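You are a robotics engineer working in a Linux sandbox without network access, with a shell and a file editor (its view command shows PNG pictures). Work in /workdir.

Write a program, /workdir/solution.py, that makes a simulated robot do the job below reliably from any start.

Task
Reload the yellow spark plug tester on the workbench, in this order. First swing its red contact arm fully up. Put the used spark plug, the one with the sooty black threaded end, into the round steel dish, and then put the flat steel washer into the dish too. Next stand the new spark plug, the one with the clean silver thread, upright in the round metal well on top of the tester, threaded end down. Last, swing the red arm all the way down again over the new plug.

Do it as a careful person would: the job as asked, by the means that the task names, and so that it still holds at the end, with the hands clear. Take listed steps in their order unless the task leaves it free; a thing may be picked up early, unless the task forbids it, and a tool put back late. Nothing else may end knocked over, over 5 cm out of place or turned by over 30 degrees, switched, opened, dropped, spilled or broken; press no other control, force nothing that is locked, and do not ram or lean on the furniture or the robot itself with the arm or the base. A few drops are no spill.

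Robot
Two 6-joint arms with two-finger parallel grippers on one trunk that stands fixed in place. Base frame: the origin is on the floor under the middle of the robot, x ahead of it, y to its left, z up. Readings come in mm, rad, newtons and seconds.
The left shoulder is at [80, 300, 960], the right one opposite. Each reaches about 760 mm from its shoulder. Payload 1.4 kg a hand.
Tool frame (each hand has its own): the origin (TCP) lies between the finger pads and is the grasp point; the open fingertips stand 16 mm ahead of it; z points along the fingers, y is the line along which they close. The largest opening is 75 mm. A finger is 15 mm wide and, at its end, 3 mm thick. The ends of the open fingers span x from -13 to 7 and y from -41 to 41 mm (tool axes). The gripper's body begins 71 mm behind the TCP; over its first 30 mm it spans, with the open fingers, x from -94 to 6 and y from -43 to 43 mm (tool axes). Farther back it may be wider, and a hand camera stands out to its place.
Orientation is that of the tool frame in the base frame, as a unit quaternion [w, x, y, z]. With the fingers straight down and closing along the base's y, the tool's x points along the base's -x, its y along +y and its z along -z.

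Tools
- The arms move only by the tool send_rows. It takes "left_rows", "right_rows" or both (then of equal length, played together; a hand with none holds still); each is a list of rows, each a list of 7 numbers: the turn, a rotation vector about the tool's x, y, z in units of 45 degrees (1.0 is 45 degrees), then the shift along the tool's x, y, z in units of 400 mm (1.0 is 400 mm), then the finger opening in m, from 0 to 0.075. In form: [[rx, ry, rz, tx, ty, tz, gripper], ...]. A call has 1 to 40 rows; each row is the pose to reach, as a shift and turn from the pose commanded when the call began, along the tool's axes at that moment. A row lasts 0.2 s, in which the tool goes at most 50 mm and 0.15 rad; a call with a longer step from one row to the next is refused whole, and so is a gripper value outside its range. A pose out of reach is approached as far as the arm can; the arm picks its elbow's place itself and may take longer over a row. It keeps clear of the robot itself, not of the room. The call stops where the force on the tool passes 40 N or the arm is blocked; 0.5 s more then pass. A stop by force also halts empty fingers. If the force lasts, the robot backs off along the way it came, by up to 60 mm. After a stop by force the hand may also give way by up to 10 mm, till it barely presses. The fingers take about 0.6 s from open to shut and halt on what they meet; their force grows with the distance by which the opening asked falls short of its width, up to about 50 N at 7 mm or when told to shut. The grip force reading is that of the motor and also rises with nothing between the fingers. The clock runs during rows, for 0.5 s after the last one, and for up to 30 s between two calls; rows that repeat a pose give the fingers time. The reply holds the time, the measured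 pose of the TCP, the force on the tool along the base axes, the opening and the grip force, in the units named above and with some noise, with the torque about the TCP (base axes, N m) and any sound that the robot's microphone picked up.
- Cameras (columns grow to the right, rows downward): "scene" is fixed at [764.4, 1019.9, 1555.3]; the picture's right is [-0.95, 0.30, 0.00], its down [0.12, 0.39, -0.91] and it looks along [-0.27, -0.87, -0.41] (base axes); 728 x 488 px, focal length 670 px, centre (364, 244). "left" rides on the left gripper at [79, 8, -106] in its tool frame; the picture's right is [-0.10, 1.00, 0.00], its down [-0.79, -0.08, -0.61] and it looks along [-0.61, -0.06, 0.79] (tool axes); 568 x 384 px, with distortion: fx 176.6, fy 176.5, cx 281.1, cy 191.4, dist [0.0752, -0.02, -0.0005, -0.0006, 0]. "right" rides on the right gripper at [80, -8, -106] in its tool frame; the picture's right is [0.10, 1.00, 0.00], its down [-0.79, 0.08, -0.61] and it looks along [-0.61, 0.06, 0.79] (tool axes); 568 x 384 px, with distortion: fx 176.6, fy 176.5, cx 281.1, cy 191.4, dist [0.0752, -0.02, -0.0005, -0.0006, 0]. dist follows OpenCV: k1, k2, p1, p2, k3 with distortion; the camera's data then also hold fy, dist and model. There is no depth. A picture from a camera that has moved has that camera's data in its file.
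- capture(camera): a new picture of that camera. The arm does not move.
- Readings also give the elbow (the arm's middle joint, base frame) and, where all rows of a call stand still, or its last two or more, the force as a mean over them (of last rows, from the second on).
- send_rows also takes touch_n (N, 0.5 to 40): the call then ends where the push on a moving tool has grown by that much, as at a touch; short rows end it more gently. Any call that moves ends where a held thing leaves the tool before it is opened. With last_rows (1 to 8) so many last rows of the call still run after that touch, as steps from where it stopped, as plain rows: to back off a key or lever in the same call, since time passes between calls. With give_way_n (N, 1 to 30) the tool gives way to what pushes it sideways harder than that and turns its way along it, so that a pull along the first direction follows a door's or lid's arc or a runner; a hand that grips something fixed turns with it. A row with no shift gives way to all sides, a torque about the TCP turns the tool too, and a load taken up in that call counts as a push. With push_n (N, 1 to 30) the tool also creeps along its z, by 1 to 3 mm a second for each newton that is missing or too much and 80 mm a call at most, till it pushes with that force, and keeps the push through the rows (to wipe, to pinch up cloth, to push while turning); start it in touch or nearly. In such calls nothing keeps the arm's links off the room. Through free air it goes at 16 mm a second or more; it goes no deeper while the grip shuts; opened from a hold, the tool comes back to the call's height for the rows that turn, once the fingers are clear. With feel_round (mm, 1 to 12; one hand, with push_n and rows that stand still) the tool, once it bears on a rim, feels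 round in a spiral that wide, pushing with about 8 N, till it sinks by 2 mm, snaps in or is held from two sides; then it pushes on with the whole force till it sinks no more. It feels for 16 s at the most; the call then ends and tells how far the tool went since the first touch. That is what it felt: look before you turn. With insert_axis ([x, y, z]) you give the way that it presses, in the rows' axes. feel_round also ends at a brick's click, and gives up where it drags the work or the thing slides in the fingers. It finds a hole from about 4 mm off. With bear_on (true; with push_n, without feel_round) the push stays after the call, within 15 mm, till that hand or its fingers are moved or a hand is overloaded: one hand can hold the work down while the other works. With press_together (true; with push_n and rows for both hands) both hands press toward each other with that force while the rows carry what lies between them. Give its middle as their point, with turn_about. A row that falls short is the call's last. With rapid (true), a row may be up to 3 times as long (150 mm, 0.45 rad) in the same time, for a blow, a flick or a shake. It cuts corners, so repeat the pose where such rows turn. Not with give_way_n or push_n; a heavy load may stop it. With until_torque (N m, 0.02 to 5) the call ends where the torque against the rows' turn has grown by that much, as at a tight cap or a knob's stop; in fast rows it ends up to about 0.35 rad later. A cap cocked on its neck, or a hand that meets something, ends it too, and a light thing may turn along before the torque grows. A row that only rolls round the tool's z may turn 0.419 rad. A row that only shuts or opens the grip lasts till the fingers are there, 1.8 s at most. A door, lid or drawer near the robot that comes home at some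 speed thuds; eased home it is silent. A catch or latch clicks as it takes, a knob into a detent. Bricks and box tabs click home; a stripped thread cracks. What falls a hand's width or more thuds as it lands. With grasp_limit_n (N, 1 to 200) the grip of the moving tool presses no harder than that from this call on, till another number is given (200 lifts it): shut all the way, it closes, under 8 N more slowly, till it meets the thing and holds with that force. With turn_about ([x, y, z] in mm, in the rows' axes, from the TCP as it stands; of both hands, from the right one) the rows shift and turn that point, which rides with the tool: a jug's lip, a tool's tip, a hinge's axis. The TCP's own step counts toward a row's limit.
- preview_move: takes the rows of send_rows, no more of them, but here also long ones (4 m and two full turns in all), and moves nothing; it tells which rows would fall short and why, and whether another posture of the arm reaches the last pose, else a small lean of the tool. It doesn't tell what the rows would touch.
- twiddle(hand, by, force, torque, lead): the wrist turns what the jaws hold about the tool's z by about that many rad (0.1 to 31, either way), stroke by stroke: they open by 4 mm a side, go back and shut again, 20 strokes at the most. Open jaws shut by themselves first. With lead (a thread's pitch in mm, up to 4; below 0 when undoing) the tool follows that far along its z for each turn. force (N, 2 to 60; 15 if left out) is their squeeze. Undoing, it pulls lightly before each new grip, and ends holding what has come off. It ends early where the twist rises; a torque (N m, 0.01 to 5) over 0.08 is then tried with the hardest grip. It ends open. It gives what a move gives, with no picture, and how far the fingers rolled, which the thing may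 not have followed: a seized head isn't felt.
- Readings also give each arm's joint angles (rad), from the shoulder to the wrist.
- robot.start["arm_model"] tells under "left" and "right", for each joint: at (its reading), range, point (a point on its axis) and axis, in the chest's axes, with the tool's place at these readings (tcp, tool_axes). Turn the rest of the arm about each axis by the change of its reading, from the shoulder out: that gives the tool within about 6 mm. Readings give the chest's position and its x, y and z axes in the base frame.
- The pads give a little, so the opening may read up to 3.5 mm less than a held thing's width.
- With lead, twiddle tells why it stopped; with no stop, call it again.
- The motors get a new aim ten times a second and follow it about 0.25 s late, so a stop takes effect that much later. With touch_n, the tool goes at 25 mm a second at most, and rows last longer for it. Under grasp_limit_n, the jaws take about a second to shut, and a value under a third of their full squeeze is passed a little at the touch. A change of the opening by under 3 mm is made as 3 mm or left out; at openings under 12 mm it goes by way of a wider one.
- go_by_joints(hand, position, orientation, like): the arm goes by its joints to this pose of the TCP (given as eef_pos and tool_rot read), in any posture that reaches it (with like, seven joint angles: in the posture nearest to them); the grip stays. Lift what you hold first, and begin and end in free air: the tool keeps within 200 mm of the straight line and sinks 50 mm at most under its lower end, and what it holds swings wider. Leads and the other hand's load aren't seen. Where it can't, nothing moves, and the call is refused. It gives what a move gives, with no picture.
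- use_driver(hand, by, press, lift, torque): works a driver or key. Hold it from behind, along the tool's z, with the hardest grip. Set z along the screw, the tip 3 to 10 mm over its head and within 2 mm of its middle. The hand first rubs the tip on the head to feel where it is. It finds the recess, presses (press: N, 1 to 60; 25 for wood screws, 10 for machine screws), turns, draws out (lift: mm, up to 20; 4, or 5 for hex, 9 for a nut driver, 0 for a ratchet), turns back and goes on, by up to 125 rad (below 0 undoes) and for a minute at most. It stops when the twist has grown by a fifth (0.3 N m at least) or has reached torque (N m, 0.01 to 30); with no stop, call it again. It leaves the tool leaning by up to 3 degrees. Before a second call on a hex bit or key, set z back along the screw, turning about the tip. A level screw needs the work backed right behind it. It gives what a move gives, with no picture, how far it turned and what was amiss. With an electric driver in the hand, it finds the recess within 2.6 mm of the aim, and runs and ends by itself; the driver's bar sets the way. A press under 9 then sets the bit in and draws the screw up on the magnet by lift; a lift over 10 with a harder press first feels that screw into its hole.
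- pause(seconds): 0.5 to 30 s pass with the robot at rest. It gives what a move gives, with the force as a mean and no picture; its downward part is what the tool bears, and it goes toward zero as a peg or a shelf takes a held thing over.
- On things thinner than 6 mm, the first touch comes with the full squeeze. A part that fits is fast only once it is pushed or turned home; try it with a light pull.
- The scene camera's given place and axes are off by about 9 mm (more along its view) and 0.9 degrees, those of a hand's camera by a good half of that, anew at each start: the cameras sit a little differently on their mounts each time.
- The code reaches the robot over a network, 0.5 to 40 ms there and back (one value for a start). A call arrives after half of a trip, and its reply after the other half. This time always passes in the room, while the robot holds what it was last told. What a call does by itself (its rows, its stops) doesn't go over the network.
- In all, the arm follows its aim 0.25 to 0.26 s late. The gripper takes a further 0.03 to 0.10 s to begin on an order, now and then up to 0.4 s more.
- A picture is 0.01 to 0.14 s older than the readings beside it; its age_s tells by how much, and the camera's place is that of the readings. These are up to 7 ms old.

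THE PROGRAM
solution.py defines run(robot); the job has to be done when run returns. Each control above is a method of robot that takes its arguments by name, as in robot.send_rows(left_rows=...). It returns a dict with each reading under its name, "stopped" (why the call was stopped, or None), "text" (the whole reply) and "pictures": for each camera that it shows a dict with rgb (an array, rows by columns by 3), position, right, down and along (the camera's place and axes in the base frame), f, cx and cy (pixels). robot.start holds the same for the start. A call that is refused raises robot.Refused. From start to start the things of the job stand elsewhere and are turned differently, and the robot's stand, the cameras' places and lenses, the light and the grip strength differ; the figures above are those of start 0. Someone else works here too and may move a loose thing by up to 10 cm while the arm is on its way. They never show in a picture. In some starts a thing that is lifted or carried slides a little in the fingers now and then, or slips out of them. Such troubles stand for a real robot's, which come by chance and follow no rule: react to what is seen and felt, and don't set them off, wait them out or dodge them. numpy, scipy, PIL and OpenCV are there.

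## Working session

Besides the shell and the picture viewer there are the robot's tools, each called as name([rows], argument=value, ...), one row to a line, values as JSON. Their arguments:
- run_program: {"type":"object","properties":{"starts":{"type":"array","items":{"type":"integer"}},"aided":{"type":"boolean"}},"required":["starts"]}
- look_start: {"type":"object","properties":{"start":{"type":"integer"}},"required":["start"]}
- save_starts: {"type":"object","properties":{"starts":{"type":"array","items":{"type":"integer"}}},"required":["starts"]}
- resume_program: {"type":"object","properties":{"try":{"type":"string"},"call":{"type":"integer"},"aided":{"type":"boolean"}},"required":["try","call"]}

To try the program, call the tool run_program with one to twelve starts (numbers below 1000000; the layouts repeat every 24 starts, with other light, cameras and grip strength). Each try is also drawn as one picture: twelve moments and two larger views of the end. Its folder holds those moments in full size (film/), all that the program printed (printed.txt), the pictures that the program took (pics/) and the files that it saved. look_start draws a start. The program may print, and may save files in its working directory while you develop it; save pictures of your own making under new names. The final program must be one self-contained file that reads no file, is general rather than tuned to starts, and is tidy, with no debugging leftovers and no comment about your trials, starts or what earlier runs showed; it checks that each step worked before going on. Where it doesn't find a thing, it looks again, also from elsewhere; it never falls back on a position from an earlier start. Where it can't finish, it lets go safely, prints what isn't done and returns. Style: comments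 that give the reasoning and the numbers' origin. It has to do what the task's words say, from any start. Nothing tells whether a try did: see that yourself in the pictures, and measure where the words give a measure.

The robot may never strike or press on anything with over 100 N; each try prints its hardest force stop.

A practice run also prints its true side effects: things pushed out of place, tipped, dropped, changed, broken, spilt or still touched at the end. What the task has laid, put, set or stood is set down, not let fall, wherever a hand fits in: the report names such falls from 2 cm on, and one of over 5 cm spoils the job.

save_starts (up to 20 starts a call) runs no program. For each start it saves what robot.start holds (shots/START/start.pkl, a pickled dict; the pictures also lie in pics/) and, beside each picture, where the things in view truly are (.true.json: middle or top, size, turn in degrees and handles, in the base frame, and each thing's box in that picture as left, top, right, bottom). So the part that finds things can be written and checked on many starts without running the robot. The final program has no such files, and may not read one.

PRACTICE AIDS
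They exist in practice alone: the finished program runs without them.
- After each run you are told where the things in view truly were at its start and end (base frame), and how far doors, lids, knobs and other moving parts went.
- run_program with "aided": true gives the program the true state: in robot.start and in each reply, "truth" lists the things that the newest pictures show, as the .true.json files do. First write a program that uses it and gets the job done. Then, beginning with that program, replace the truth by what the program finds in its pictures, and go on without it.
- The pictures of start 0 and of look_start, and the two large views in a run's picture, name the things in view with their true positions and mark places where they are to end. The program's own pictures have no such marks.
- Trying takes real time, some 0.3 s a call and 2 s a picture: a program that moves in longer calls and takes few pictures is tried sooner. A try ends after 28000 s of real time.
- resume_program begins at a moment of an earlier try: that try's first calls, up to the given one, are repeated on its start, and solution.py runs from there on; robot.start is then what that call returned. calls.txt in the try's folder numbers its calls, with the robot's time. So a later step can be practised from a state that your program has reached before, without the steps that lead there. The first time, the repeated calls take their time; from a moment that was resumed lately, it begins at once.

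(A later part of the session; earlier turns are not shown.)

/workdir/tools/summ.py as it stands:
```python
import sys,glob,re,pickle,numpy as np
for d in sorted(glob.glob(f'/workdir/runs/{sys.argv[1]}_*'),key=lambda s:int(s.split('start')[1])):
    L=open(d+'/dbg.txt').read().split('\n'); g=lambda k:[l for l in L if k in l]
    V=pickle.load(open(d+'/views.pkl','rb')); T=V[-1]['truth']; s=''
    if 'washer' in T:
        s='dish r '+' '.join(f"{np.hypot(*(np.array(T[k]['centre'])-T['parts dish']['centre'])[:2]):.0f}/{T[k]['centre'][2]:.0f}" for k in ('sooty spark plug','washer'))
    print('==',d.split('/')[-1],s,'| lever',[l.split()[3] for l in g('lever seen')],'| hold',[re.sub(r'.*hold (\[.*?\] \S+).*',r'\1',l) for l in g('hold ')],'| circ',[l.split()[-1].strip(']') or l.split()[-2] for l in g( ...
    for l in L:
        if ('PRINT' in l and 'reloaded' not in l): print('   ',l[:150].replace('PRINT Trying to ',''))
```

run_program(starts=[0,7,10,11,12,13,14,15], aided=true)

```text
start 0: the program ran to its end; ended at 287 s after 116 calls; force stops 0; side effects: none; picture: runs/019_start0/film.png
truly, at the start (base frame, mm): tester contact arm middle [571.0, -15.0, 1035.0], turned to -4.0 degrees (shut 0.0, open 110.0); sooty spark plug middle [571.0, 40.0, 970.0], turned -180.0 degrees; parts dish middle [534.0, -321.0, 921.0], turned -129.0 degrees; washer middle [467.0, -13.0, 901.0], turned -138.0 degrees; new spark plug middle [596.0, 200.0, 910.0], turned 90.0 degrees; tester well top [571.0, -15.0, 959.0], turned 150.0 degrees; cleaner start key middle [634.0, 395.0, 944.0], slid to -0.0 (shut 0.0, open 2.0); test key middle [598.0, 50.0, 960.0], slid to -0.0 (shut 0.0, open 2.0); spark plug tester middle [580.0, 20.0, 968.0], turned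 -120.0 degrees; ultrasonic cleaner middle [723.0, 450.0, 975.0], turned -90.0 degrees; cleaner lid middle [719.0, 450.0, 1054.0], turned to -0.0 degrees (shut 0.0, open 105.0); sanding block middle [540.0, 670.0, 915.0], turned -100.0 degrees; right workbench drawer middle [647.0, -29.0, 778.0], slid to 0.0 (shut 0.0, open 415.0)
truly, at the end (base frame, mm): tester contact arm middle [616.0, -41.0, 1067.0], turned to 110.0 degrees (shut 0.0, open 110.0); sooty spark plug middle [526.0, -343.0, 924.0], turned 99.0 degrees; parts dish middle [534.0, -321.0, 921.0], turned -129.0 degrees; washer middle [467.0, -13.0, 901.0], turned -138.0 degrees; new spark plug middle [596.0, 200.0, 910.0], turned 90.0 degrees; tester well top [571.0, -15.0, 959.0], turned 150.0 degrees; cleaner start key middle [634.0, 395.0, 944.0], slid to -0.0 (shut 0.0, open 2.0); bench grinder switch middle [685.0, -360.0, 928.0], turned to -7.0 degrees (shut -7.0, open 7.0); test key middle [598.0, 50.0, 960.0], slid to -0.0 (shut 0.0, open 2.0); cleaner lid middle [719.0, 450.0, 1054.0], turned to -0.0 degrees (shut 0.0, open 105.0); spark plug tester middle [580.0, 20.0, 968.0], turned -120.0 degrees; bench grinder wheels middle [760.0, -360.0, 1025.0], turned to 0.0 degrees (shut 0.0, open 180.0); ultrasonic cleaner middle [723.0, 450.0, 975.0], turned -90.0 degrees
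truly, parts that move: tester contact arm turns from 0 (shut) to 110 (open) degrees: -4 at the start, -4 to 110 on the way, 110 at the end; cleaner start key slides from 0 (shut) to 2 (open) mm: -0 at the start, -0 to -0 on the way, -0 at the end; test key slides from 0 (shut) to 2 (open) mm: -0 at the start, -0 to -0 on the way, -0 at the end; cleaner lid turns from 0 (shut) to 105 (open) degrees: -0 at the start, -0 to -0 on the way, -0 at the end; right workbench drawer slides from 0 (shut) to 415 (open) mm: 0 at the start, 0 to 0 on the way, 0 at the end; bench grinder switch turns from -7 (shut) to 7 (open) degrees: -7 at the start, -7 to -7 on the way, -7 at the end; bench grinder wheels turns from 0 (shut) to 180 (open) degrees: 0 at the start, 0 to 0 on the way, 0 at the end
Trying to put the used plug into the dish: the used plug slipped out of the fingers.
Trying to put the washer into the dish: the washer isn't where it was.
Trying to put the washer into the dish: the washer isn't where it was.
Trying to put the washer into the dish: the washer isn't where it was.
Trying to put the washer into the dish: the washer isn't where it was.
Trying to put the washer into the dish: the washer isn't where it was.
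Trying to put the washer into the dish: the washer isn't where it was.
Not done: put the washer into the dish, stand the new plug in the well, swing the red arm down.

start 7: the program ran to its end; ended at 300 s after 143 calls; force stops 0; side effects: spare plug is still touched; picture: runs/019_start7/film.png
truly, at the start (base frame, mm): tester contact arm middle [621.0, -15.0, 1035.0], turned to -4.0 degrees (shut 0.0, open 110.0); sooty spark plug middle [621.0, 40.0, 970.0], turned -180.0 degrees; parts dish middle [568.0, -285.0, 921.0], turned -106.0 degrees; washer middle [526.0, -108.0, 901.0], turned -147.0 degrees; new spark plug middle [646.0, 200.0, 910.0], turned 90.0 degrees; tester well top [621.0, -15.0, 959.0], turned 150.0 degrees; cleaner start key middle [684.0, 395.0, 944.0], slid to -0.0 (shut 0.0, open 2.0); bench grinder switch middle [735.0, -360.0, 928.0], turned to -7.0 degrees (shut -7.0, open 7.0); test key middle [648.0, 50.0, 960.0], slid to -0.0 (shut 0.0, open 2.0); spark plug tester middle [630.0, 20.0, 968.0], turned -120.0 degrees; ultrasonic cleaner middle [773.0, 450.0, 975.0], turned -90.0 degrees; sanding block middle [590.0, 670.0, 915.0], turned -100.0 degrees; right workbench drawer middle [697.0, -29.0, 778.0], slid to 0.0 (shut 0.0, open 415.0); cleaner lid middle [769.0, 450.0, 1054.0], turned to -0.0 degrees (shut 0.0, open 105.0); bench grinder wheels middle [810.0, -360.0, 1025.0], turned to 0.0 degrees (shut 0.0, open 180.0)
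truly, at the end (base frame, mm): tester contact arm middle [666.0, -41.0, 1067.0], turned to 110.0 degrees (shut 0.0, open 110.0); sooty spark plug middle [552.0, -310.0, 924.0], turned 93.0 degrees; parts dish middle [568.0, -285.0, 921.0], turned -106.0 degrees; new spark plug middle [583.0, -3.0, 1059.0], turned 75.0 degrees; tester well top [622.0, -15.0, 959.0], turned 150.0 degrees; test key middle [648.0, 50.0, 960.0], slid to -0.0 (shut 0.0, open 2.0); spark plug tester middle [630.0, 20.0, 968.0], turned -120.0 degrees; right workbench drawer middle [697.0, -29.0, 778.0], slid to 0.0 (shut 0.0, open 415.0); oil measuring cup middle [850.0, 80.0, 943.0], turned 180.0 degrees; spark plug tester cord middle [913.0, -39.0, 927.0]; bench grinder switch middle [735.0, -360.0, 928.0], turned to -7.0 degrees (shut -7.0, open 7.0); cleaner start key middle [684.0, 395.0, 944.0], slid to -0.0 (shut 0.0, open 2.0); bench grinder wheels middle [810.0, -360.0, 1025.0], turned to 0.0 degrees (shut 0.0, open 180.0); lid middle [970.0, 180.0, 1115.0], turned -90.0 degrees; gearbox oil bottle middle [970.0, 180.0, 1011.0], turned -90.0 degrees
truly, parts that move: tester contact arm turns from 0 (shut) to 110 (open) degrees: -4 at the start, -4 to 110 on the way, 110 at the end; cleaner start key slides from 0 (shut) to 2 (open) mm: -0 at the start, -0 to -0 on the way, -0 at the end; bench grinder switch turns from -7 (shut) to 7 (open) degrees: -7 at the start, -7 to -7 on the way, -7 at the end; test key slides from 0 (shut) to 2 (open) mm: -0 at the start, -0 to -0 on the way, -0 at the end; right workbench drawer slides from 0 (shut) to 415 (open) mm: 0 at the start, 0 to 0 on the way, 0 at the end; cleaner lid turns from 0 (shut) to 105 (open) degrees: -0 at the start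, -0 to -0 on the way, -0 at the end; bench grinder wheels turns from 0 (shut) to 180 (open) degrees: 0 at the start, 0 to 0 on the way, 0 at the end
Trying to stand the new plug in the well: the new plug slipped out of the fingers.
Trying to stand the new plug in the well: the left hand can't get there with the new plug.
Trying to stand the new plug in the well: the left hand can't get there with the new plug.
Trying to stand the new plug in the well: the left hand can't get there with the new plug.
Trying to stand the new plug in the well: the left hand can't get there with the new plug.
Trying to stand the new plug in the well: the left hand can't get there with the new plug.
Trying to get the hands clear: the left hand can't get there with the new plug.
Trying to get the hands clear: the left hand can't get there with the new plug.
Trying to get the hands clear: the left hand can't get there with the new plug.
Trying to get the hands clear: the left hand can't get there with the new plug.
Trying to get the hands clear: the left hand can't get there with the new plug.
Trying to get the hands clear: the left hand can't get there with the new plug.
Not done: stand the new plug in the well, swing the red arm down, get the hands clear.

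start 10: the program ran to its end; ended at 38 s after 20 calls; force stops 0; side effects: none; picture: runs/019_start10/film.png
truly, at the start (base frame, mm): tester contact arm middle [571.0, -15.0, 1035.0], turned to -4.0 degrees (shut 0.0, open 110.0); sooty spark plug middle [571.0, 40.0, 970.0], turned -180.0 degrees; parts dish middle [593.0, -262.0, 921.0], turned 93.0 degrees; washer middle [468.0, -170.0, 901.0], turned 120.0 degrees; new spark plug middle [596.0, 200.0, 910.0], turned 90.0 degrees; tester well top [571.0, -15.0, 959.0], turned 150.0 degrees; cleaner start key middle [634.0, 395.0, 944.0], slid to -0.0 (shut 0.0, open 2.0); bench grinder switch middle [685.0, -360.0, 928.0], turned to -7.0 degrees (shut -7.0, open 7.0); test key middle [598.0, 50.0, 960.0], slid to -0.0 (shut 0.0, open 2.0); spark plug tester middle [580.0, 20.0, 968.0], turned -120.0 degrees; ultrasonic cleaner middle [723.0, 450.0, 975.0], turned -90.0 degrees; right workbench drawer middle [647.0, -29.0, 778.0], slid to 0.0 (shut 0.0, open 415.0); cleaner lid middle [719.0, 450.0, 1054.0], turned to -0.0 degrees (shut 0.0, open 105.0); bench grinder wheels middle [760.0, -360.0, 1025.0], turned to 0.0 degrees (shut 0.0, open 180.0)
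truly, at the end (base frame, mm): tester contact arm middle [571.0, -15.0, 1035.0], turned to -4.0 degrees (shut 0.0, open 110.0); sooty spark plug middle [571.0, 40.0, 970.0], turned -180.0 degrees; parts dish middle [593.0, -262.0, 921.0], turned 93.0 degrees; washer middle [468.0, -170.0, 901.0], turned 120.0 degrees; new spark plug middle [596.0, 200.0, 910.0], turned 90.0 degrees; tester well top [571.0, -15.0, 959.0], turned 150.0 degrees; cleaner start key middle [634.0, 395.0, 944.0], slid to -0.0 (shut 0.0, open 2.0); bench grinder switch middle [685.0, -360.0, 928.0], turned to -7.0 degrees (shut -7.0, open 7.0); test key middle [598.0, 50.0, 960.0], slid to -0.0 (shut 0.0, open 2.0); sanding block middle [540.0, 670.0, 915.0], turned -100.0 degrees; cleaner lid middle [719.0, 450.0, 1054.0], turned to -0.0 degrees (shut 0.0, open 105.0); spark plug tester middle [580.0, 20.0, 968.0], turned -120.0 degrees; ultrasonic cleaner middle [723.0, 450.0, 975.0], turned -90.0 degrees
truly, parts that move: tester contact arm turns from 0 (shut) to 110 (open) degrees: -4 at the start, -4 to -4 on the way, -4 at the end; cleaner start key slides from 0 (shut) to 2 (open) mm: -0 at the start, -0 to -0 on the way, -0 at the end; bench grinder switch turns from -7 (shut) to 7 (open) degrees: -7 at the start, -7 to -7 on the way, -7 at the end; test key slides from 0 (shut) to 2 (open) mm: -0 at the start, -0 to -0 on the way, -0 at the end; right workbench drawer slides from 0 (shut) to 415 (open) mm: 0 at the start, 0 to 0 on the way, 0 at the end; cleaner lid turns from 0 (shut) to 105 (open) degrees: -0 at the start, -0 to -0 on the way, -0 at the end; bench grinder wheels turns from 0 (shut) to 180 (open) degrees: 0 at the start, 0 to 0 on the way, 0 at the end
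Trying to swing the red arm up: the red arm is out of reach.
Trying to swing the red arm up: the red arm is out of reach.
Trying to swing the red arm up: the red arm is out of reach.
Trying to swing the red arm up: the red arm is out of reach.
Trying to swing the red arm up: the red arm is out of reach.
Trying to swing the red arm up: the red arm is out of reach.
Not done: swing the red arm up, put the used plug into the dish, put the washer into the dish, stand the new plug in the well, swing the red arm down.

start 11: the program ran to its end; ended at 336 s after 158 calls; force stops 0; side effects: none; picture: runs/019_start11/film.png
truly, at the start (base frame, mm): tester contact arm middle [571.0, -65.0, 1035.0], turned to -4.0 degrees (shut 0.0, open 110.0); sooty spark plug middle [571.0, -10.0, 970.0], turned -180.0 degrees; parts dish middle [549.0, -278.0, 921.0], turned 1.0 degrees; washer middle [531.0, -151.0, 901.0], turned -118.0 degrees; new spark plug middle [596.0, 150.0, 910.0], turned 90.0 degrees; tester well top [571.0, -65.0, 959.0], turned 150.0 degrees; cleaner start key middle [634.0, 345.0, 944.0], slid to -0.0 (shut 0.0, open 2.0); ultrasonic cleaner middle [723.0, 400.0, 975.0], turned -90.0 degrees; sanding block middle [540.0, 620.0, 915.0], turned -100.0 degrees; test key middle [598.0, 0.0, 960.0], slid to -0.0 (shut 0.0, open 2.0); cleaner lid middle [719.0, 400.0, 1054.0], turned to -0.0 degrees (shut 0.0, open 105.0); spark plug tester middle [580.0, -30.0, 968.0], turned -120.0 degrees; bench grinder switch middle [685.0, -410.0, 928.0], turned to -7.0 degrees (shut -7.0, open 7.0); right workbench drawer middle [647.0, -79.0, 778.0], slid to 0.0 (shut 0.0, open 415.0)
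truly, at the end (base frame, mm): tester contact arm middle [572.0, -66.0, 1036.0], turned to -2.1 degrees (shut 0.0, open 110.0); sooty spark plug middle [536.0, -305.0, 924.0], turned 112.0 degrees; parts dish middle [549.0, -278.0, 921.0], turned 1.0 degrees; washer middle [514.0, -269.0, 915.0], turned -164.0 degrees; new spark plug middle [572.0, -66.0, 994.0], turned 83.0 degrees; tester well top [572.0, -66.0, 959.0], turned 150.0 degrees; cleaner start key middle [634.0, 345.0, 944.0], slid to -0.0 (shut 0.0, open 2.0); bench grinder switch middle [685.0, -410.0, 928.0], turned to -7.0 degrees (shut -7.0, open 7.0); sanding block middle [540.0, 620.0, 915.0], turned -100.0 degrees; spark plug tester middle [580.0, -31.0, 968.0], turned -120.0 degrees; cleaner lid middle [719.0, 400.0, 1054.0], turned to -0.0 degrees (shut 0.0, open 105.0); bench grinder wheels middle [760.0, -410.0, 1025.0], turned to 0.0 degrees (shut 0.0, open 180.0); ultrasonic cleaner middle [723.0, 400.0, 975.0], turned -90.0 degrees; test key middle [598.0, 0.0, 960.0], slid to -0.0 (shut 0.0, open 2.0)
truly, parts that move: tester contact arm turns from 0 (shut) to 110 (open) degrees: -4 at the start, -4 to 110 on the way, -2.1 at the end; cleaner start key slides from 0 (shut) to 2 (open) mm: -0 at the start, -0 to -0 on the way, -0 at the end; test key slides from 0 (shut) to 2 (open) mm: -0 at the start, -0 to -0 on the way, -0 at the end; cleaner lid turns from 0 (shut) to 105 (open) degrees: -0 at the start, -0 to -0 on the way, -0 at the end; bench grinder switch turns from -7 (shut) to 7 (open) degrees: -7 at the start, -7 to -7 on the way, -7 at the end; right workbench drawer slides from 0 (shut) to 415 (open) mm: 0 at the start, 0 to 0 on the way, 0 at the end; bench grinder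 wheels turns from 0 (shut) to 180 (open) degrees: 0 at the start, 0 to 0 on the way, 0 at the end
The tester is reloaded.

start 12: the program ran to its end; ended at 106 s after 33 calls; force stops 0; side effects: none; picture: runs/019_start12/film.png
truly, at the start (base frame, mm): tester contact arm middle [571.0, 35.0, 1035.0], turned to -4.0 degrees (shut 0.0, open 110.0); sooty spark plug middle [571.0, 90.0, 970.0], turned -180.0 degrees; parts dish middle [542.0, -137.0, 921.0], turned 1.0 degrees; washer middle [490.0, -50.0, 901.0], turned -180.0 degrees; new spark plug middle [596.0, 250.0, 910.0], turned 90.0 degrees; tester well top [571.0, 35.0, 959.0], turned 150.0 degrees; cleaner start key middle [634.0, 445.0, 944.0], slid to -0.0 (shut 0.0, open 2.0); bench grinder switch middle [685.0, -310.0, 928.0], turned to -7.0 degrees (shut -7.0, open 7.0); test key middle [598.0, 100.0, 960.0], slid to -0.0 (shut 0.0, open 2.0); spark plug tester middle [580.0, 70.0, 968.0], turned -120.0 degrees; bench grinder wheels middle [760.0, -310.0, 1025.0], turned to 0.0 degrees (shut 0.0, open 180.0); right workbench drawer middle [647.0, 21.0, 778.0], slid to 0.0 (shut 0.0, open 415.0); ultrasonic cleaner middle [723.0, 500.0, 975.0], turned -90.0 degrees; cleaner lid middle [719.0, 500.0, 1054.0], turned to -0.0 degrees (shut 0.0, open 105.0); oil measuring cup middle [800.0, 130.0, 943.0], turned 180.0 degrees; sanding block middle [540.0, 720.0, 915.0], turned -100.0 degrees
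truly, at the end (base frame, mm): tester contact arm middle [615.0, 9.0, 1067.0], turned to 110.0 degrees (shut 0.0, open 110.0); sooty spark plug middle [571.0, 90.0, 970.0], turned -180.0 degrees; parts dish middle [542.0, -137.0, 921.0], turned 1.0 degrees; washer middle [490.0, -50.0, 901.0], turned -180.0 degrees; new spark plug middle [596.0, 250.0, 910.0], turned 90.0 degrees; tester well top [571.0, 35.0, 959.0], turned 150.0 degrees; bench grinder switch middle [685.0, -310.0, 928.0], turned to -7.0 degrees (shut -7.0, open 7.0); cleaner start key middle [634.0, 445.0, 944.0], slid to -0.0 (shut 0.0, open 2.0); test key middle [598.0, 100.0, 960.0], slid to -0.0 (shut 0.0, open 2.0); spark plug tester middle [580.0, 70.0, 968.0], turned -120.0 degrees; bench grinder wheels middle [760.0, -310.0, 1025.0], turned to 0.0 degrees (shut 0.0, open 180.0); cleaner lid middle [719.0, 500.0, 1054.0], turned to -0.0 degrees (shut 0.0, open 105.0)
truly, parts that move: tester contact arm turns from 0 (shut) to 110 (open) degrees: -4 at the start, -4 to 110 on the way, 110 at the end; cleaner start key slides from 0 (shut) to 2 (open) mm: -0 at the start, -0 to -0 on the way, -0 at the end; bench grinder switch turns from -7 (shut) to 7 (open) degrees: -7 at the start, -7 to -7 on the way, -7 at the end; test key slides from 0 (shut) to 2 (open) mm: -0 at the start, -0 to -0 on the way, -0 at the end; bench grinder wheels turns from 0 (shut) to 180 (open) degrees: 0 at the start, 0 to 0 on the way, 0 at the end; right workbench drawer slides from 0 (shut) to 415 (open) mm: 0 at the start, 0 to 0 on the way, 0 at the end; cleaner lid turns from 0 (shut) to 105 (open) degrees: -0 at the start, -0 to -0 on the way, -0 at the end
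Trying to put the used plug into the dish: no hand can get at the used plug.
Trying to put the used plug into the dish: no hand can get at the used plug.
Trying to put the used plug into the dish: no hand can get at the used plug.
Trying to put the used plug into the dish: no hand can get at the used plug.
Trying to put the used plug into the dish: no hand can get at the used plug.
Trying to put the used plug into the dish: no hand can get at the used plug.
Not done: put the used plug into the dish, put the washer into the dish, stand the new plug in the well, swing the red arm down.

start 13: the program ran to its end; ended at 381 s after 195 calls; force stops 0; side effects: washer was let fall 3 cm into its place; picture: runs/019_start13/film.png
truly, at the start (base frame, mm): tester contact arm middle [571.0, -15.0, 1035.0], turned to -4.0 degrees (shut 0.0, open 110.0); sooty spark plug middle [571.0, 40.0, 970.0], turned -180.0 degrees; parts dish middle [610.0, -305.0, 921.0], turned -8.0 degrees; washer middle [616.0, -97.0, 901.0], turned 60.0 degrees; new spark plug middle [596.0, 200.0, 910.0], turned 90.0 degrees; tester well top [571.0, -15.0, 959.0], turned 150.0 degrees; cleaner start key middle [634.0, 395.0, 944.0], slid to -0.0 (shut 0.0, open 2.0); test key middle [598.0, 50.0, 960.0], slid to -0.0 (shut 0.0, open 2.0); spark plug tester middle [580.0, 20.0, 968.0], turned -120.0 degrees; ultrasonic cleaner middle [723.0, 450.0, 975.0], turned -90.0 degrees; right workbench drawer middle [647.0, -29.0, 778.0], slid to 0.0 (shut 0.0, open 415.0); cleaner lid middle [719.0, 450.0, 1054.0], turned to -0.0 degrees (shut 0.0, open 105.0); bench grinder wheels middle [760.0, -360.0, 1025.0], turned to 0.0 degrees (shut 0.0, open 180.0); sanding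 block middle [540.0, 670.0, 915.0], turned -100.0 degrees
truly, at the end (base frame, mm): tester contact arm middle [572.0, -16.0, 1036.0], turned to -2.2 degrees (shut 0.0, open 110.0); sooty spark plug middle [598.0, -329.0, 924.0], turned 103.0 degrees; parts dish middle [610.0, -305.0, 921.0], turned -8.0 degrees; washer middle [579.0, -290.0, 915.0], turned -35.0 degrees; new spark plug middle [573.0, -15.0, 993.0], turned 108.0 degrees; tester well top [572.0, -16.0, 959.0], turned 150.0 degrees; cleaner start key middle [634.0, 395.0, 944.0], slid to -0.0 (shut 0.0, open 2.0); bench grinder switch middle [685.0, -360.0, 928.0], turned to -7.0 degrees (shut -7.0, open 7.0); test key middle [598.0, 50.0, 960.0], slid to -0.0 (shut 0.0, open 2.0); spark plug tester middle [581.0, 19.0, 968.0], turned -120.0 degrees; bench grinder wheels middle [760.0, -360.0, 1025.0], turned to 0.0 degrees (shut 0.0, open 180.0); cleaner lid middle [719.0, 450.0, 1054.0], turned to -0.0 degrees (shut 0.0, open 105.0); ultrasonic cleaner middle [723.0, 450.0, 975.0], turned -90.0 degrees
truly, parts that move: tester contact arm turns from 0 (shut) to 110 (open) degrees: -4 at the start, -4 to 110 on the way, -2.2 at the end; cleaner start key slides from 0 (shut) to 2 (open) mm: -0 at the start, -0 to -0 on the way, -0 at the end; test key slides from 0 (shut) to 2 (open) mm: -0 at the start, -0 to -0 on the way, -0 at the end; right workbench drawer slides from 0 (shut) to 415 (open) mm: 0 at the start, 0 to 0 on the way, 0 at the end; cleaner lid turns from 0 (shut) to 105 (open) degrees: -0 at the start, -0 to -0 on the way, -0 at the end; bench grinder wheels turns from 0 (shut) to 180 (open) degrees: 0 at the start, 0 to 0 on the way, 0 at the end; bench grinder switch turns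 from -7 (shut) to 7 (open) degrees: -7 at the start, -7 to -7 on the way, -7 at the end
Trying to put the washer into the dish: the washer isn't properly in the fingers.
Trying to put the washer into the dish: the washer isn't where it was.
Trying to put the washer into the dish: the fingers didn't come down beside the washer.
Trying to put the washer into the dish: the fingers didn't come down beside the washer.
Trying to put the washer into the dish: the washer slipped out of the fingers.
The tester is reloaded.

start 14: the program ran to its end; ended at 38 s after 20 calls; force stops 0; side effects: none; picture: runs/019_start14/film.png
truly, at the start (base frame, mm): tester contact arm middle [571.0, 35.0, 1035.0], turned to -4.0 degrees (shut 0.0, open 110.0); sooty spark plug middle [571.0, 90.0, 970.0], turned -180.0 degrees; parts dish middle [584.0, -192.0, 921.0], turned 40.0 degrees; washer middle [462.0, 45.0, 901.0], turned 38.0 degrees; new spark plug middle [596.0, 250.0, 910.0], turned 90.0 degrees; tester well top [571.0, 35.0, 959.0], turned 150.0 degrees; cleaner start key middle [634.0, 445.0, 944.0], slid to -0.0 (shut 0.0, open 2.0); bench grinder switch middle [685.0, -310.0, 928.0], turned to -7.0 degrees (shut -7.0, open 7.0); test key middle [598.0, 100.0, 960.0], slid to -0.0 (shut 0.0, open 2.0); spark plug tester middle [580.0, 70.0, 968.0], turned -120.0 degrees; bench grinder wheels middle [760.0, -310.0, 1025.0], turned to 0.0 degrees (shut 0.0, open 180.0); ultrasonic cleaner middle [723.0, 500.0, 975.0], turned -90.0 degrees; right workbench drawer middle [647.0, 21.0, 778.0], slid to 0.0 (shut 0.0, open 415.0); cleaner lid middle [719.0, 500.0, 1054.0], turned to -0.0 degrees (shut 0.0, open 105.0); oil measuring cup middle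 [800.0, 130.0, 943.0], turned 180.0 degrees; sanding block middle [540.0, 720.0, 915.0], turned -100.0 degrees
truly, at the end (base frame, mm): tester contact arm middle [571.0, 35.0, 1035.0], turned to -4.0 degrees (shut 0.0, open 110.0); sooty spark plug middle [571.0, 90.0, 970.0], turned -180.0 degrees; parts dish middle [584.0, -192.0, 921.0], turned 40.0 degrees; washer middle [462.0, 45.0, 901.0], turned 38.0 degrees; new spark plug middle [596.0, 250.0, 910.0], turned 90.0 degrees; tester well top [571.0, 35.0, 959.0], turned 150.0 degrees; cleaner start key middle [634.0, 445.0, 944.0], slid to -0.0 (shut 0.0, open 2.0); test key middle [598.0, 100.0, 960.0], slid to -0.0 (shut 0.0, open 2.0); spark plug tester middle [580.0, 70.0, 968.0], turned -120.0 degrees; bench grinder switch middle [685.0, -310.0, 928.0], turned to -7.0 degrees (shut -7.0, open 7.0); cleaner lid middle [719.0, 500.0, 1054.0], turned to -0.0 degrees (shut 0.0, open 105.0); ultrasonic cleaner middle [723.0, 500.0, 975.0], turned -90.0 degrees; bench grinder wheels middle [760.0, -310.0, 1025.0], turned to 0.0 degrees (shut 0.0, open 180.0)
truly, parts that move: tester contact arm turns from 0 (shut) to 110 (open) degrees: -4 at the start, -4 to -4 on the way, -4 at the end; cleaner start key slides from 0 (shut) to 2 (open) mm: -0 at the start, -0 to -0 on the way, -0 at the end; bench grinder switch turns from -7 (shut) to 7 (open) degrees: -7 at the start, -7 to -7 on the way, -7 at the end; test key slides from 0 (shut) to 2 (open) mm: -0 at the start, -0 to -0 on the way, -0 at the end; bench grinder wheels turns from 0 (shut) to 180 (open) degrees: 0 at the start, 0 to 0 on the way, 0 at the end; right workbench drawer slides from 0 (shut) to 415 (open) mm: 0 at the start, 0 to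 0 on the way, 0 at the end; cleaner lid turns from 0 (shut) to 105 (open) degrees: -0 at the start, -0 to -0 on the way, -0 at the end
Trying to swing the red arm up: the red arm is out of reach.
Trying to swing the red arm up: the red arm is out of reach.
Trying to swing the red arm up: the red arm is out of reach.
Trying to swing the red arm up: the red arm is out of reach.
Trying to swing the red arm up: the red arm is out of reach.
Trying to swing the red arm up: the red arm is out of reach.
Not done: swing the red arm up, put the used plug into the dish, put the washer into the dish, stand the new plug in the well, swing the red arm down.

start 15: the program ran to its end; ended at 332 s after 160 calls; force stops 0; side effects: none; picture: runs/019_start15/film.png
truly, at the start (base frame, mm): tester contact arm middle [571.0, -15.0, 1035.0], turned to -4.0 degrees (shut 0.0, open 110.0); sooty spark plug middle [571.0, 40.0, 970.0], turned -180.0 degrees; parts dish middle [551.0, -283.0, 921.0], turned 94.0 degrees; washer middle [462.0, -121.0, 901.0], turned 16.0 degrees; new spark plug middle [596.0, 200.0, 910.0], turned 90.0 degrees; tester well top [571.0, -15.0, 959.0], turned 150.0 degrees; cleaner start key middle [634.0, 395.0, 944.0], slid to -0.0 (shut 0.0, open 2.0); test key middle [598.0, 50.0, 960.0], slid to -0.0 (shut 0.0, open 2.0); spark plug tester middle [580.0, 20.0, 968.0], turned -120.0 degrees; ultrasonic cleaner middle [723.0, 450.0, 975.0], turned -90.0 degrees; bench grinder switch middle [685.0, -360.0, 928.0], turned to -7.0 degrees (shut -7.0, open 7.0); cleaner lid middle [719.0, 450.0, 1054.0], turned to -0.0 degrees (shut 0.0, open 105.0); sanding block middle [540.0, 670.0, 915.0], turned -100.0 degrees; right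 workbench drawer middle [647.0, -29.0, 778.0], slid to 0.0 (shut 0.0, open 415.0)
truly, at the end (base frame, mm): tester contact arm middle [572.0, -16.0, 1036.0], turned to -2.1 degrees (shut 0.0, open 110.0); sooty spark plug middle [533.0, -308.0, 924.0], turned 100.0 degrees; parts dish middle [551.0, -283.0, 921.0], turned 94.0 degrees; washer middle [527.0, -259.0, 915.0], turned 16.0 degrees; new spark plug middle [572.0, -16.0, 993.0], turned 106.0 degrees; tester well top [572.0, -16.0, 959.0], turned 150.0 degrees; cleaner start key middle [634.0, 395.0, 944.0], slid to -0.0 (shut 0.0, open 2.0); bench grinder switch middle [685.0, -360.0, 928.0], turned to -7.0 degrees (shut -7.0, open 7.0); test key middle [598.0, 50.0, 960.0], slid to -0.0 (shut 0.0, open 2.0); cleaner lid middle [719.0, 450.0, 1054.0], turned to -0.0 degrees (shut 0.0, open 105.0); spark plug tester middle [580.0, 20.0, 968.0], turned -120.0 degrees; bench grinder wheels middle [760.0, -360.0, 1025.0], turned to 0.0 degrees (shut 0.0, open 180.0); ultrasonic cleaner middle [723.0, 450.0, 975.0], turned -90.0 degrees
truly, parts that move: tester contact arm turns from 0 (shut) to 110 (open) degrees: -4 at the start, -4 to 110 on the way, -2.1 at the end; cleaner start key slides from 0 (shut) to 2 (open) mm: -0 at the start, -0 to -0 on the way, -0 at the end; test key slides from 0 (shut) to 2 (open) mm: -0 at the start, -0 to -0 on the way, -0 at the end; bench grinder switch turns from -7 (shut) to 7 (open) degrees: -7 at the start, -7 to -7 on the way, -7 at the end; cleaner lid turns from 0 (shut) to 105 (open) degrees: -0 at the start, -0 to -0 on the way, -0 at the end; right workbench drawer slides from 0 (shut) to 415 (open) mm: 0 at the start, 0 to 0 on the way, 0 at the end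; bench grinder wheels turns from 0 (shut) to 180 (open) degrees: 0 at the start, 0 to 0 on the way, 0 at the end
The tester is reloaded.
```

```bash
cd /workdir && python3 tools/summ.py 019; cat runs/019*/dbg.txt | grep -c " miss "
```

```text
== 019_start0 dish r 23/924 315/901 | lever ['113.93'] | hold [] | circ [] | press  | lev ['3.00']
    [44] put the used plug into the dish: the used plug slipped out of the fingers.
    [79] put the washer into the dish: the washer isn't where it was.
    [87] put the washer into the dish: the washer isn't where it was.
    [95] put the washer into the dish: the washer isn't where it was.
    [103] put the washer into the dish: the washer isn't where it was.
    [107] put the washer into the dish: the washer isn't where it was.
    [115] put the washer into the dish: the washer isn't where it was.
    [116] PRINT Not done: put the washer into the dish, stand the new plug in the well, swing the red arm down.
== 019_start7 dish r 30/924 37/915 | lever ['111.58'] | hold ['[ -4.6 -31.1 8.1] 0.37'] | circ [] | press  | lev ['1.40']
    [112] stand the new plug in the well: the new plug slipped out of the fingers.
    [131] stand the new plug in the well: the left hand can't get there with the new plug.
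    [134] stand the new plug in the well: the left hand can't get there with the new plug.
    [135] stand the new plug in the well: the left hand can't get there with the new plug.
    [136] stand the new plug in the well: the left hand can't get there with the new plug.
    [137] stand the new plug in the well: the left hand can't get there with the new plug.
    [138] get the hands clear: the left hand can't get there with the new plug.
    [139] get the hands clear: the left hand can't get there with the new plug.
    [140] get the hands clear: the left hand can't get there with the new plug.
    [141] get the hands clear: the left hand can't get there with the new plug.
    [142] get the hands clear: the left hand can't get there with the new plug.
    [143] get the hands clear: the left hand can't get there with the new plug.
    [143] PRINT Not done: stand the new plug in the well, swing the red arm down, get the hands clear.
== 019_start10 dish r 303/970 155/901 | lever [] | hold [] | circ [] | press  | lev []
    [20] swing the red arm up: the red arm is out of reach.
    [20] swing the red arm up: the red arm is out of reach.
    [20] swing the red arm up: the red arm is out of reach.
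    [20] swing the red arm up: the red arm is out of reach.
    [20] swing the red arm up: the red arm is out of reach.
    [20] swing the red arm up: the red arm is out of reach.
    [20] PRINT Not done: swing the red arm up, put the used plug into the dish, put the washer into the dish, stand the new plug in the well, swing the re
== 019_start11 dish r 30/924 36/915 | lever ['111.02', '-2.58'] | hold ['[-2.1 -1.1 0. ] 0.44', '[ 0.1 -0.4 0.4] 0.43'] | circ ['5.2', '4.', '4.'] | press 2.50:4.2/98 5:3.9/98 8:2.9/97 11:-1.4/94 | lev ['10.00']
== 019_start12 dish r 229/970 101/901 | lever ['115.93'] | hold [] | circ [] | press  | lev []
    [32] put the used plug into the dish: no hand can get at the used plug.
    [32] put the used plug into the dish: no hand can get at the used plug.
    [32] put the used plug into the dish: no hand can get at the used plug.
    [32] put the used plug into the dish: no hand can get at the used plug.
    [32] put the used plug into the dish: no hand can get at the used plug.
    [32] put the used plug into the dish: no hand can get at the used plug.
    [33] PRINT Not done: put the used plug into the dish, put the washer into the dish, stand the new plug in the well, swing the red arm down.
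== 019_start13 dish r 27/924 34/915 | lever ['111.34', '-2.47'] | hold ['[-0.6 -0.2 0. ] 0.44', '[1.1 0. 1.1] 0.42'] | circ ['4.7', '3.5', '3.5'] | press 2.50:3.7/98 5:2.3/96 8:-0.1/94 | lev ['10.00']
    [66] put the washer into the dish: the washer isn't properly in the fingers.
    [70] put the washer into the dish: the washer isn't where it was.
    [82] put the washer into the dish: the fingers didn't come down beside the washer.
    [93] put the washer into the dish: the fingers didn't come down beside the washer.
    [109] put the washer into the dish: the washer slipped out of the fingers.
== 019_start14 dish r 282/970 267/901 | lever [] | hold [] | circ [] | press  | lev []
    [20] swing the red arm up: the red arm is out of reach.
    [20] swing the red arm up: the red arm is out of reach.
    [20] swing the red arm up: the red arm is out of reach.
    [20] swing the red arm up: the red arm is out of reach.
    [20] swing the red arm up: the red arm is out of reach.
    [20] swing the red arm up: the red arm is out of reach.
    [20] PRINT Not done: swing the red arm up, put the used plug into the dish, put the washer into the dish, stand the new plug in the well, swing the re
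== 019_start15 dish r 31/924 34/915 | lever ['110.04', '-1.64'] | hold ['[ 1.2 -0.4 0.8] 0.41', '[-0.7 1.3 0. ] 0.41'] | circ ['7.6', '3.5', '3.5'] | press 2.50:3.7/97 5:3.2/97 8:3.1/97 11:1.3/97 14:0.5/96 17:-2.9/94 | lev ['10.00']
48
```

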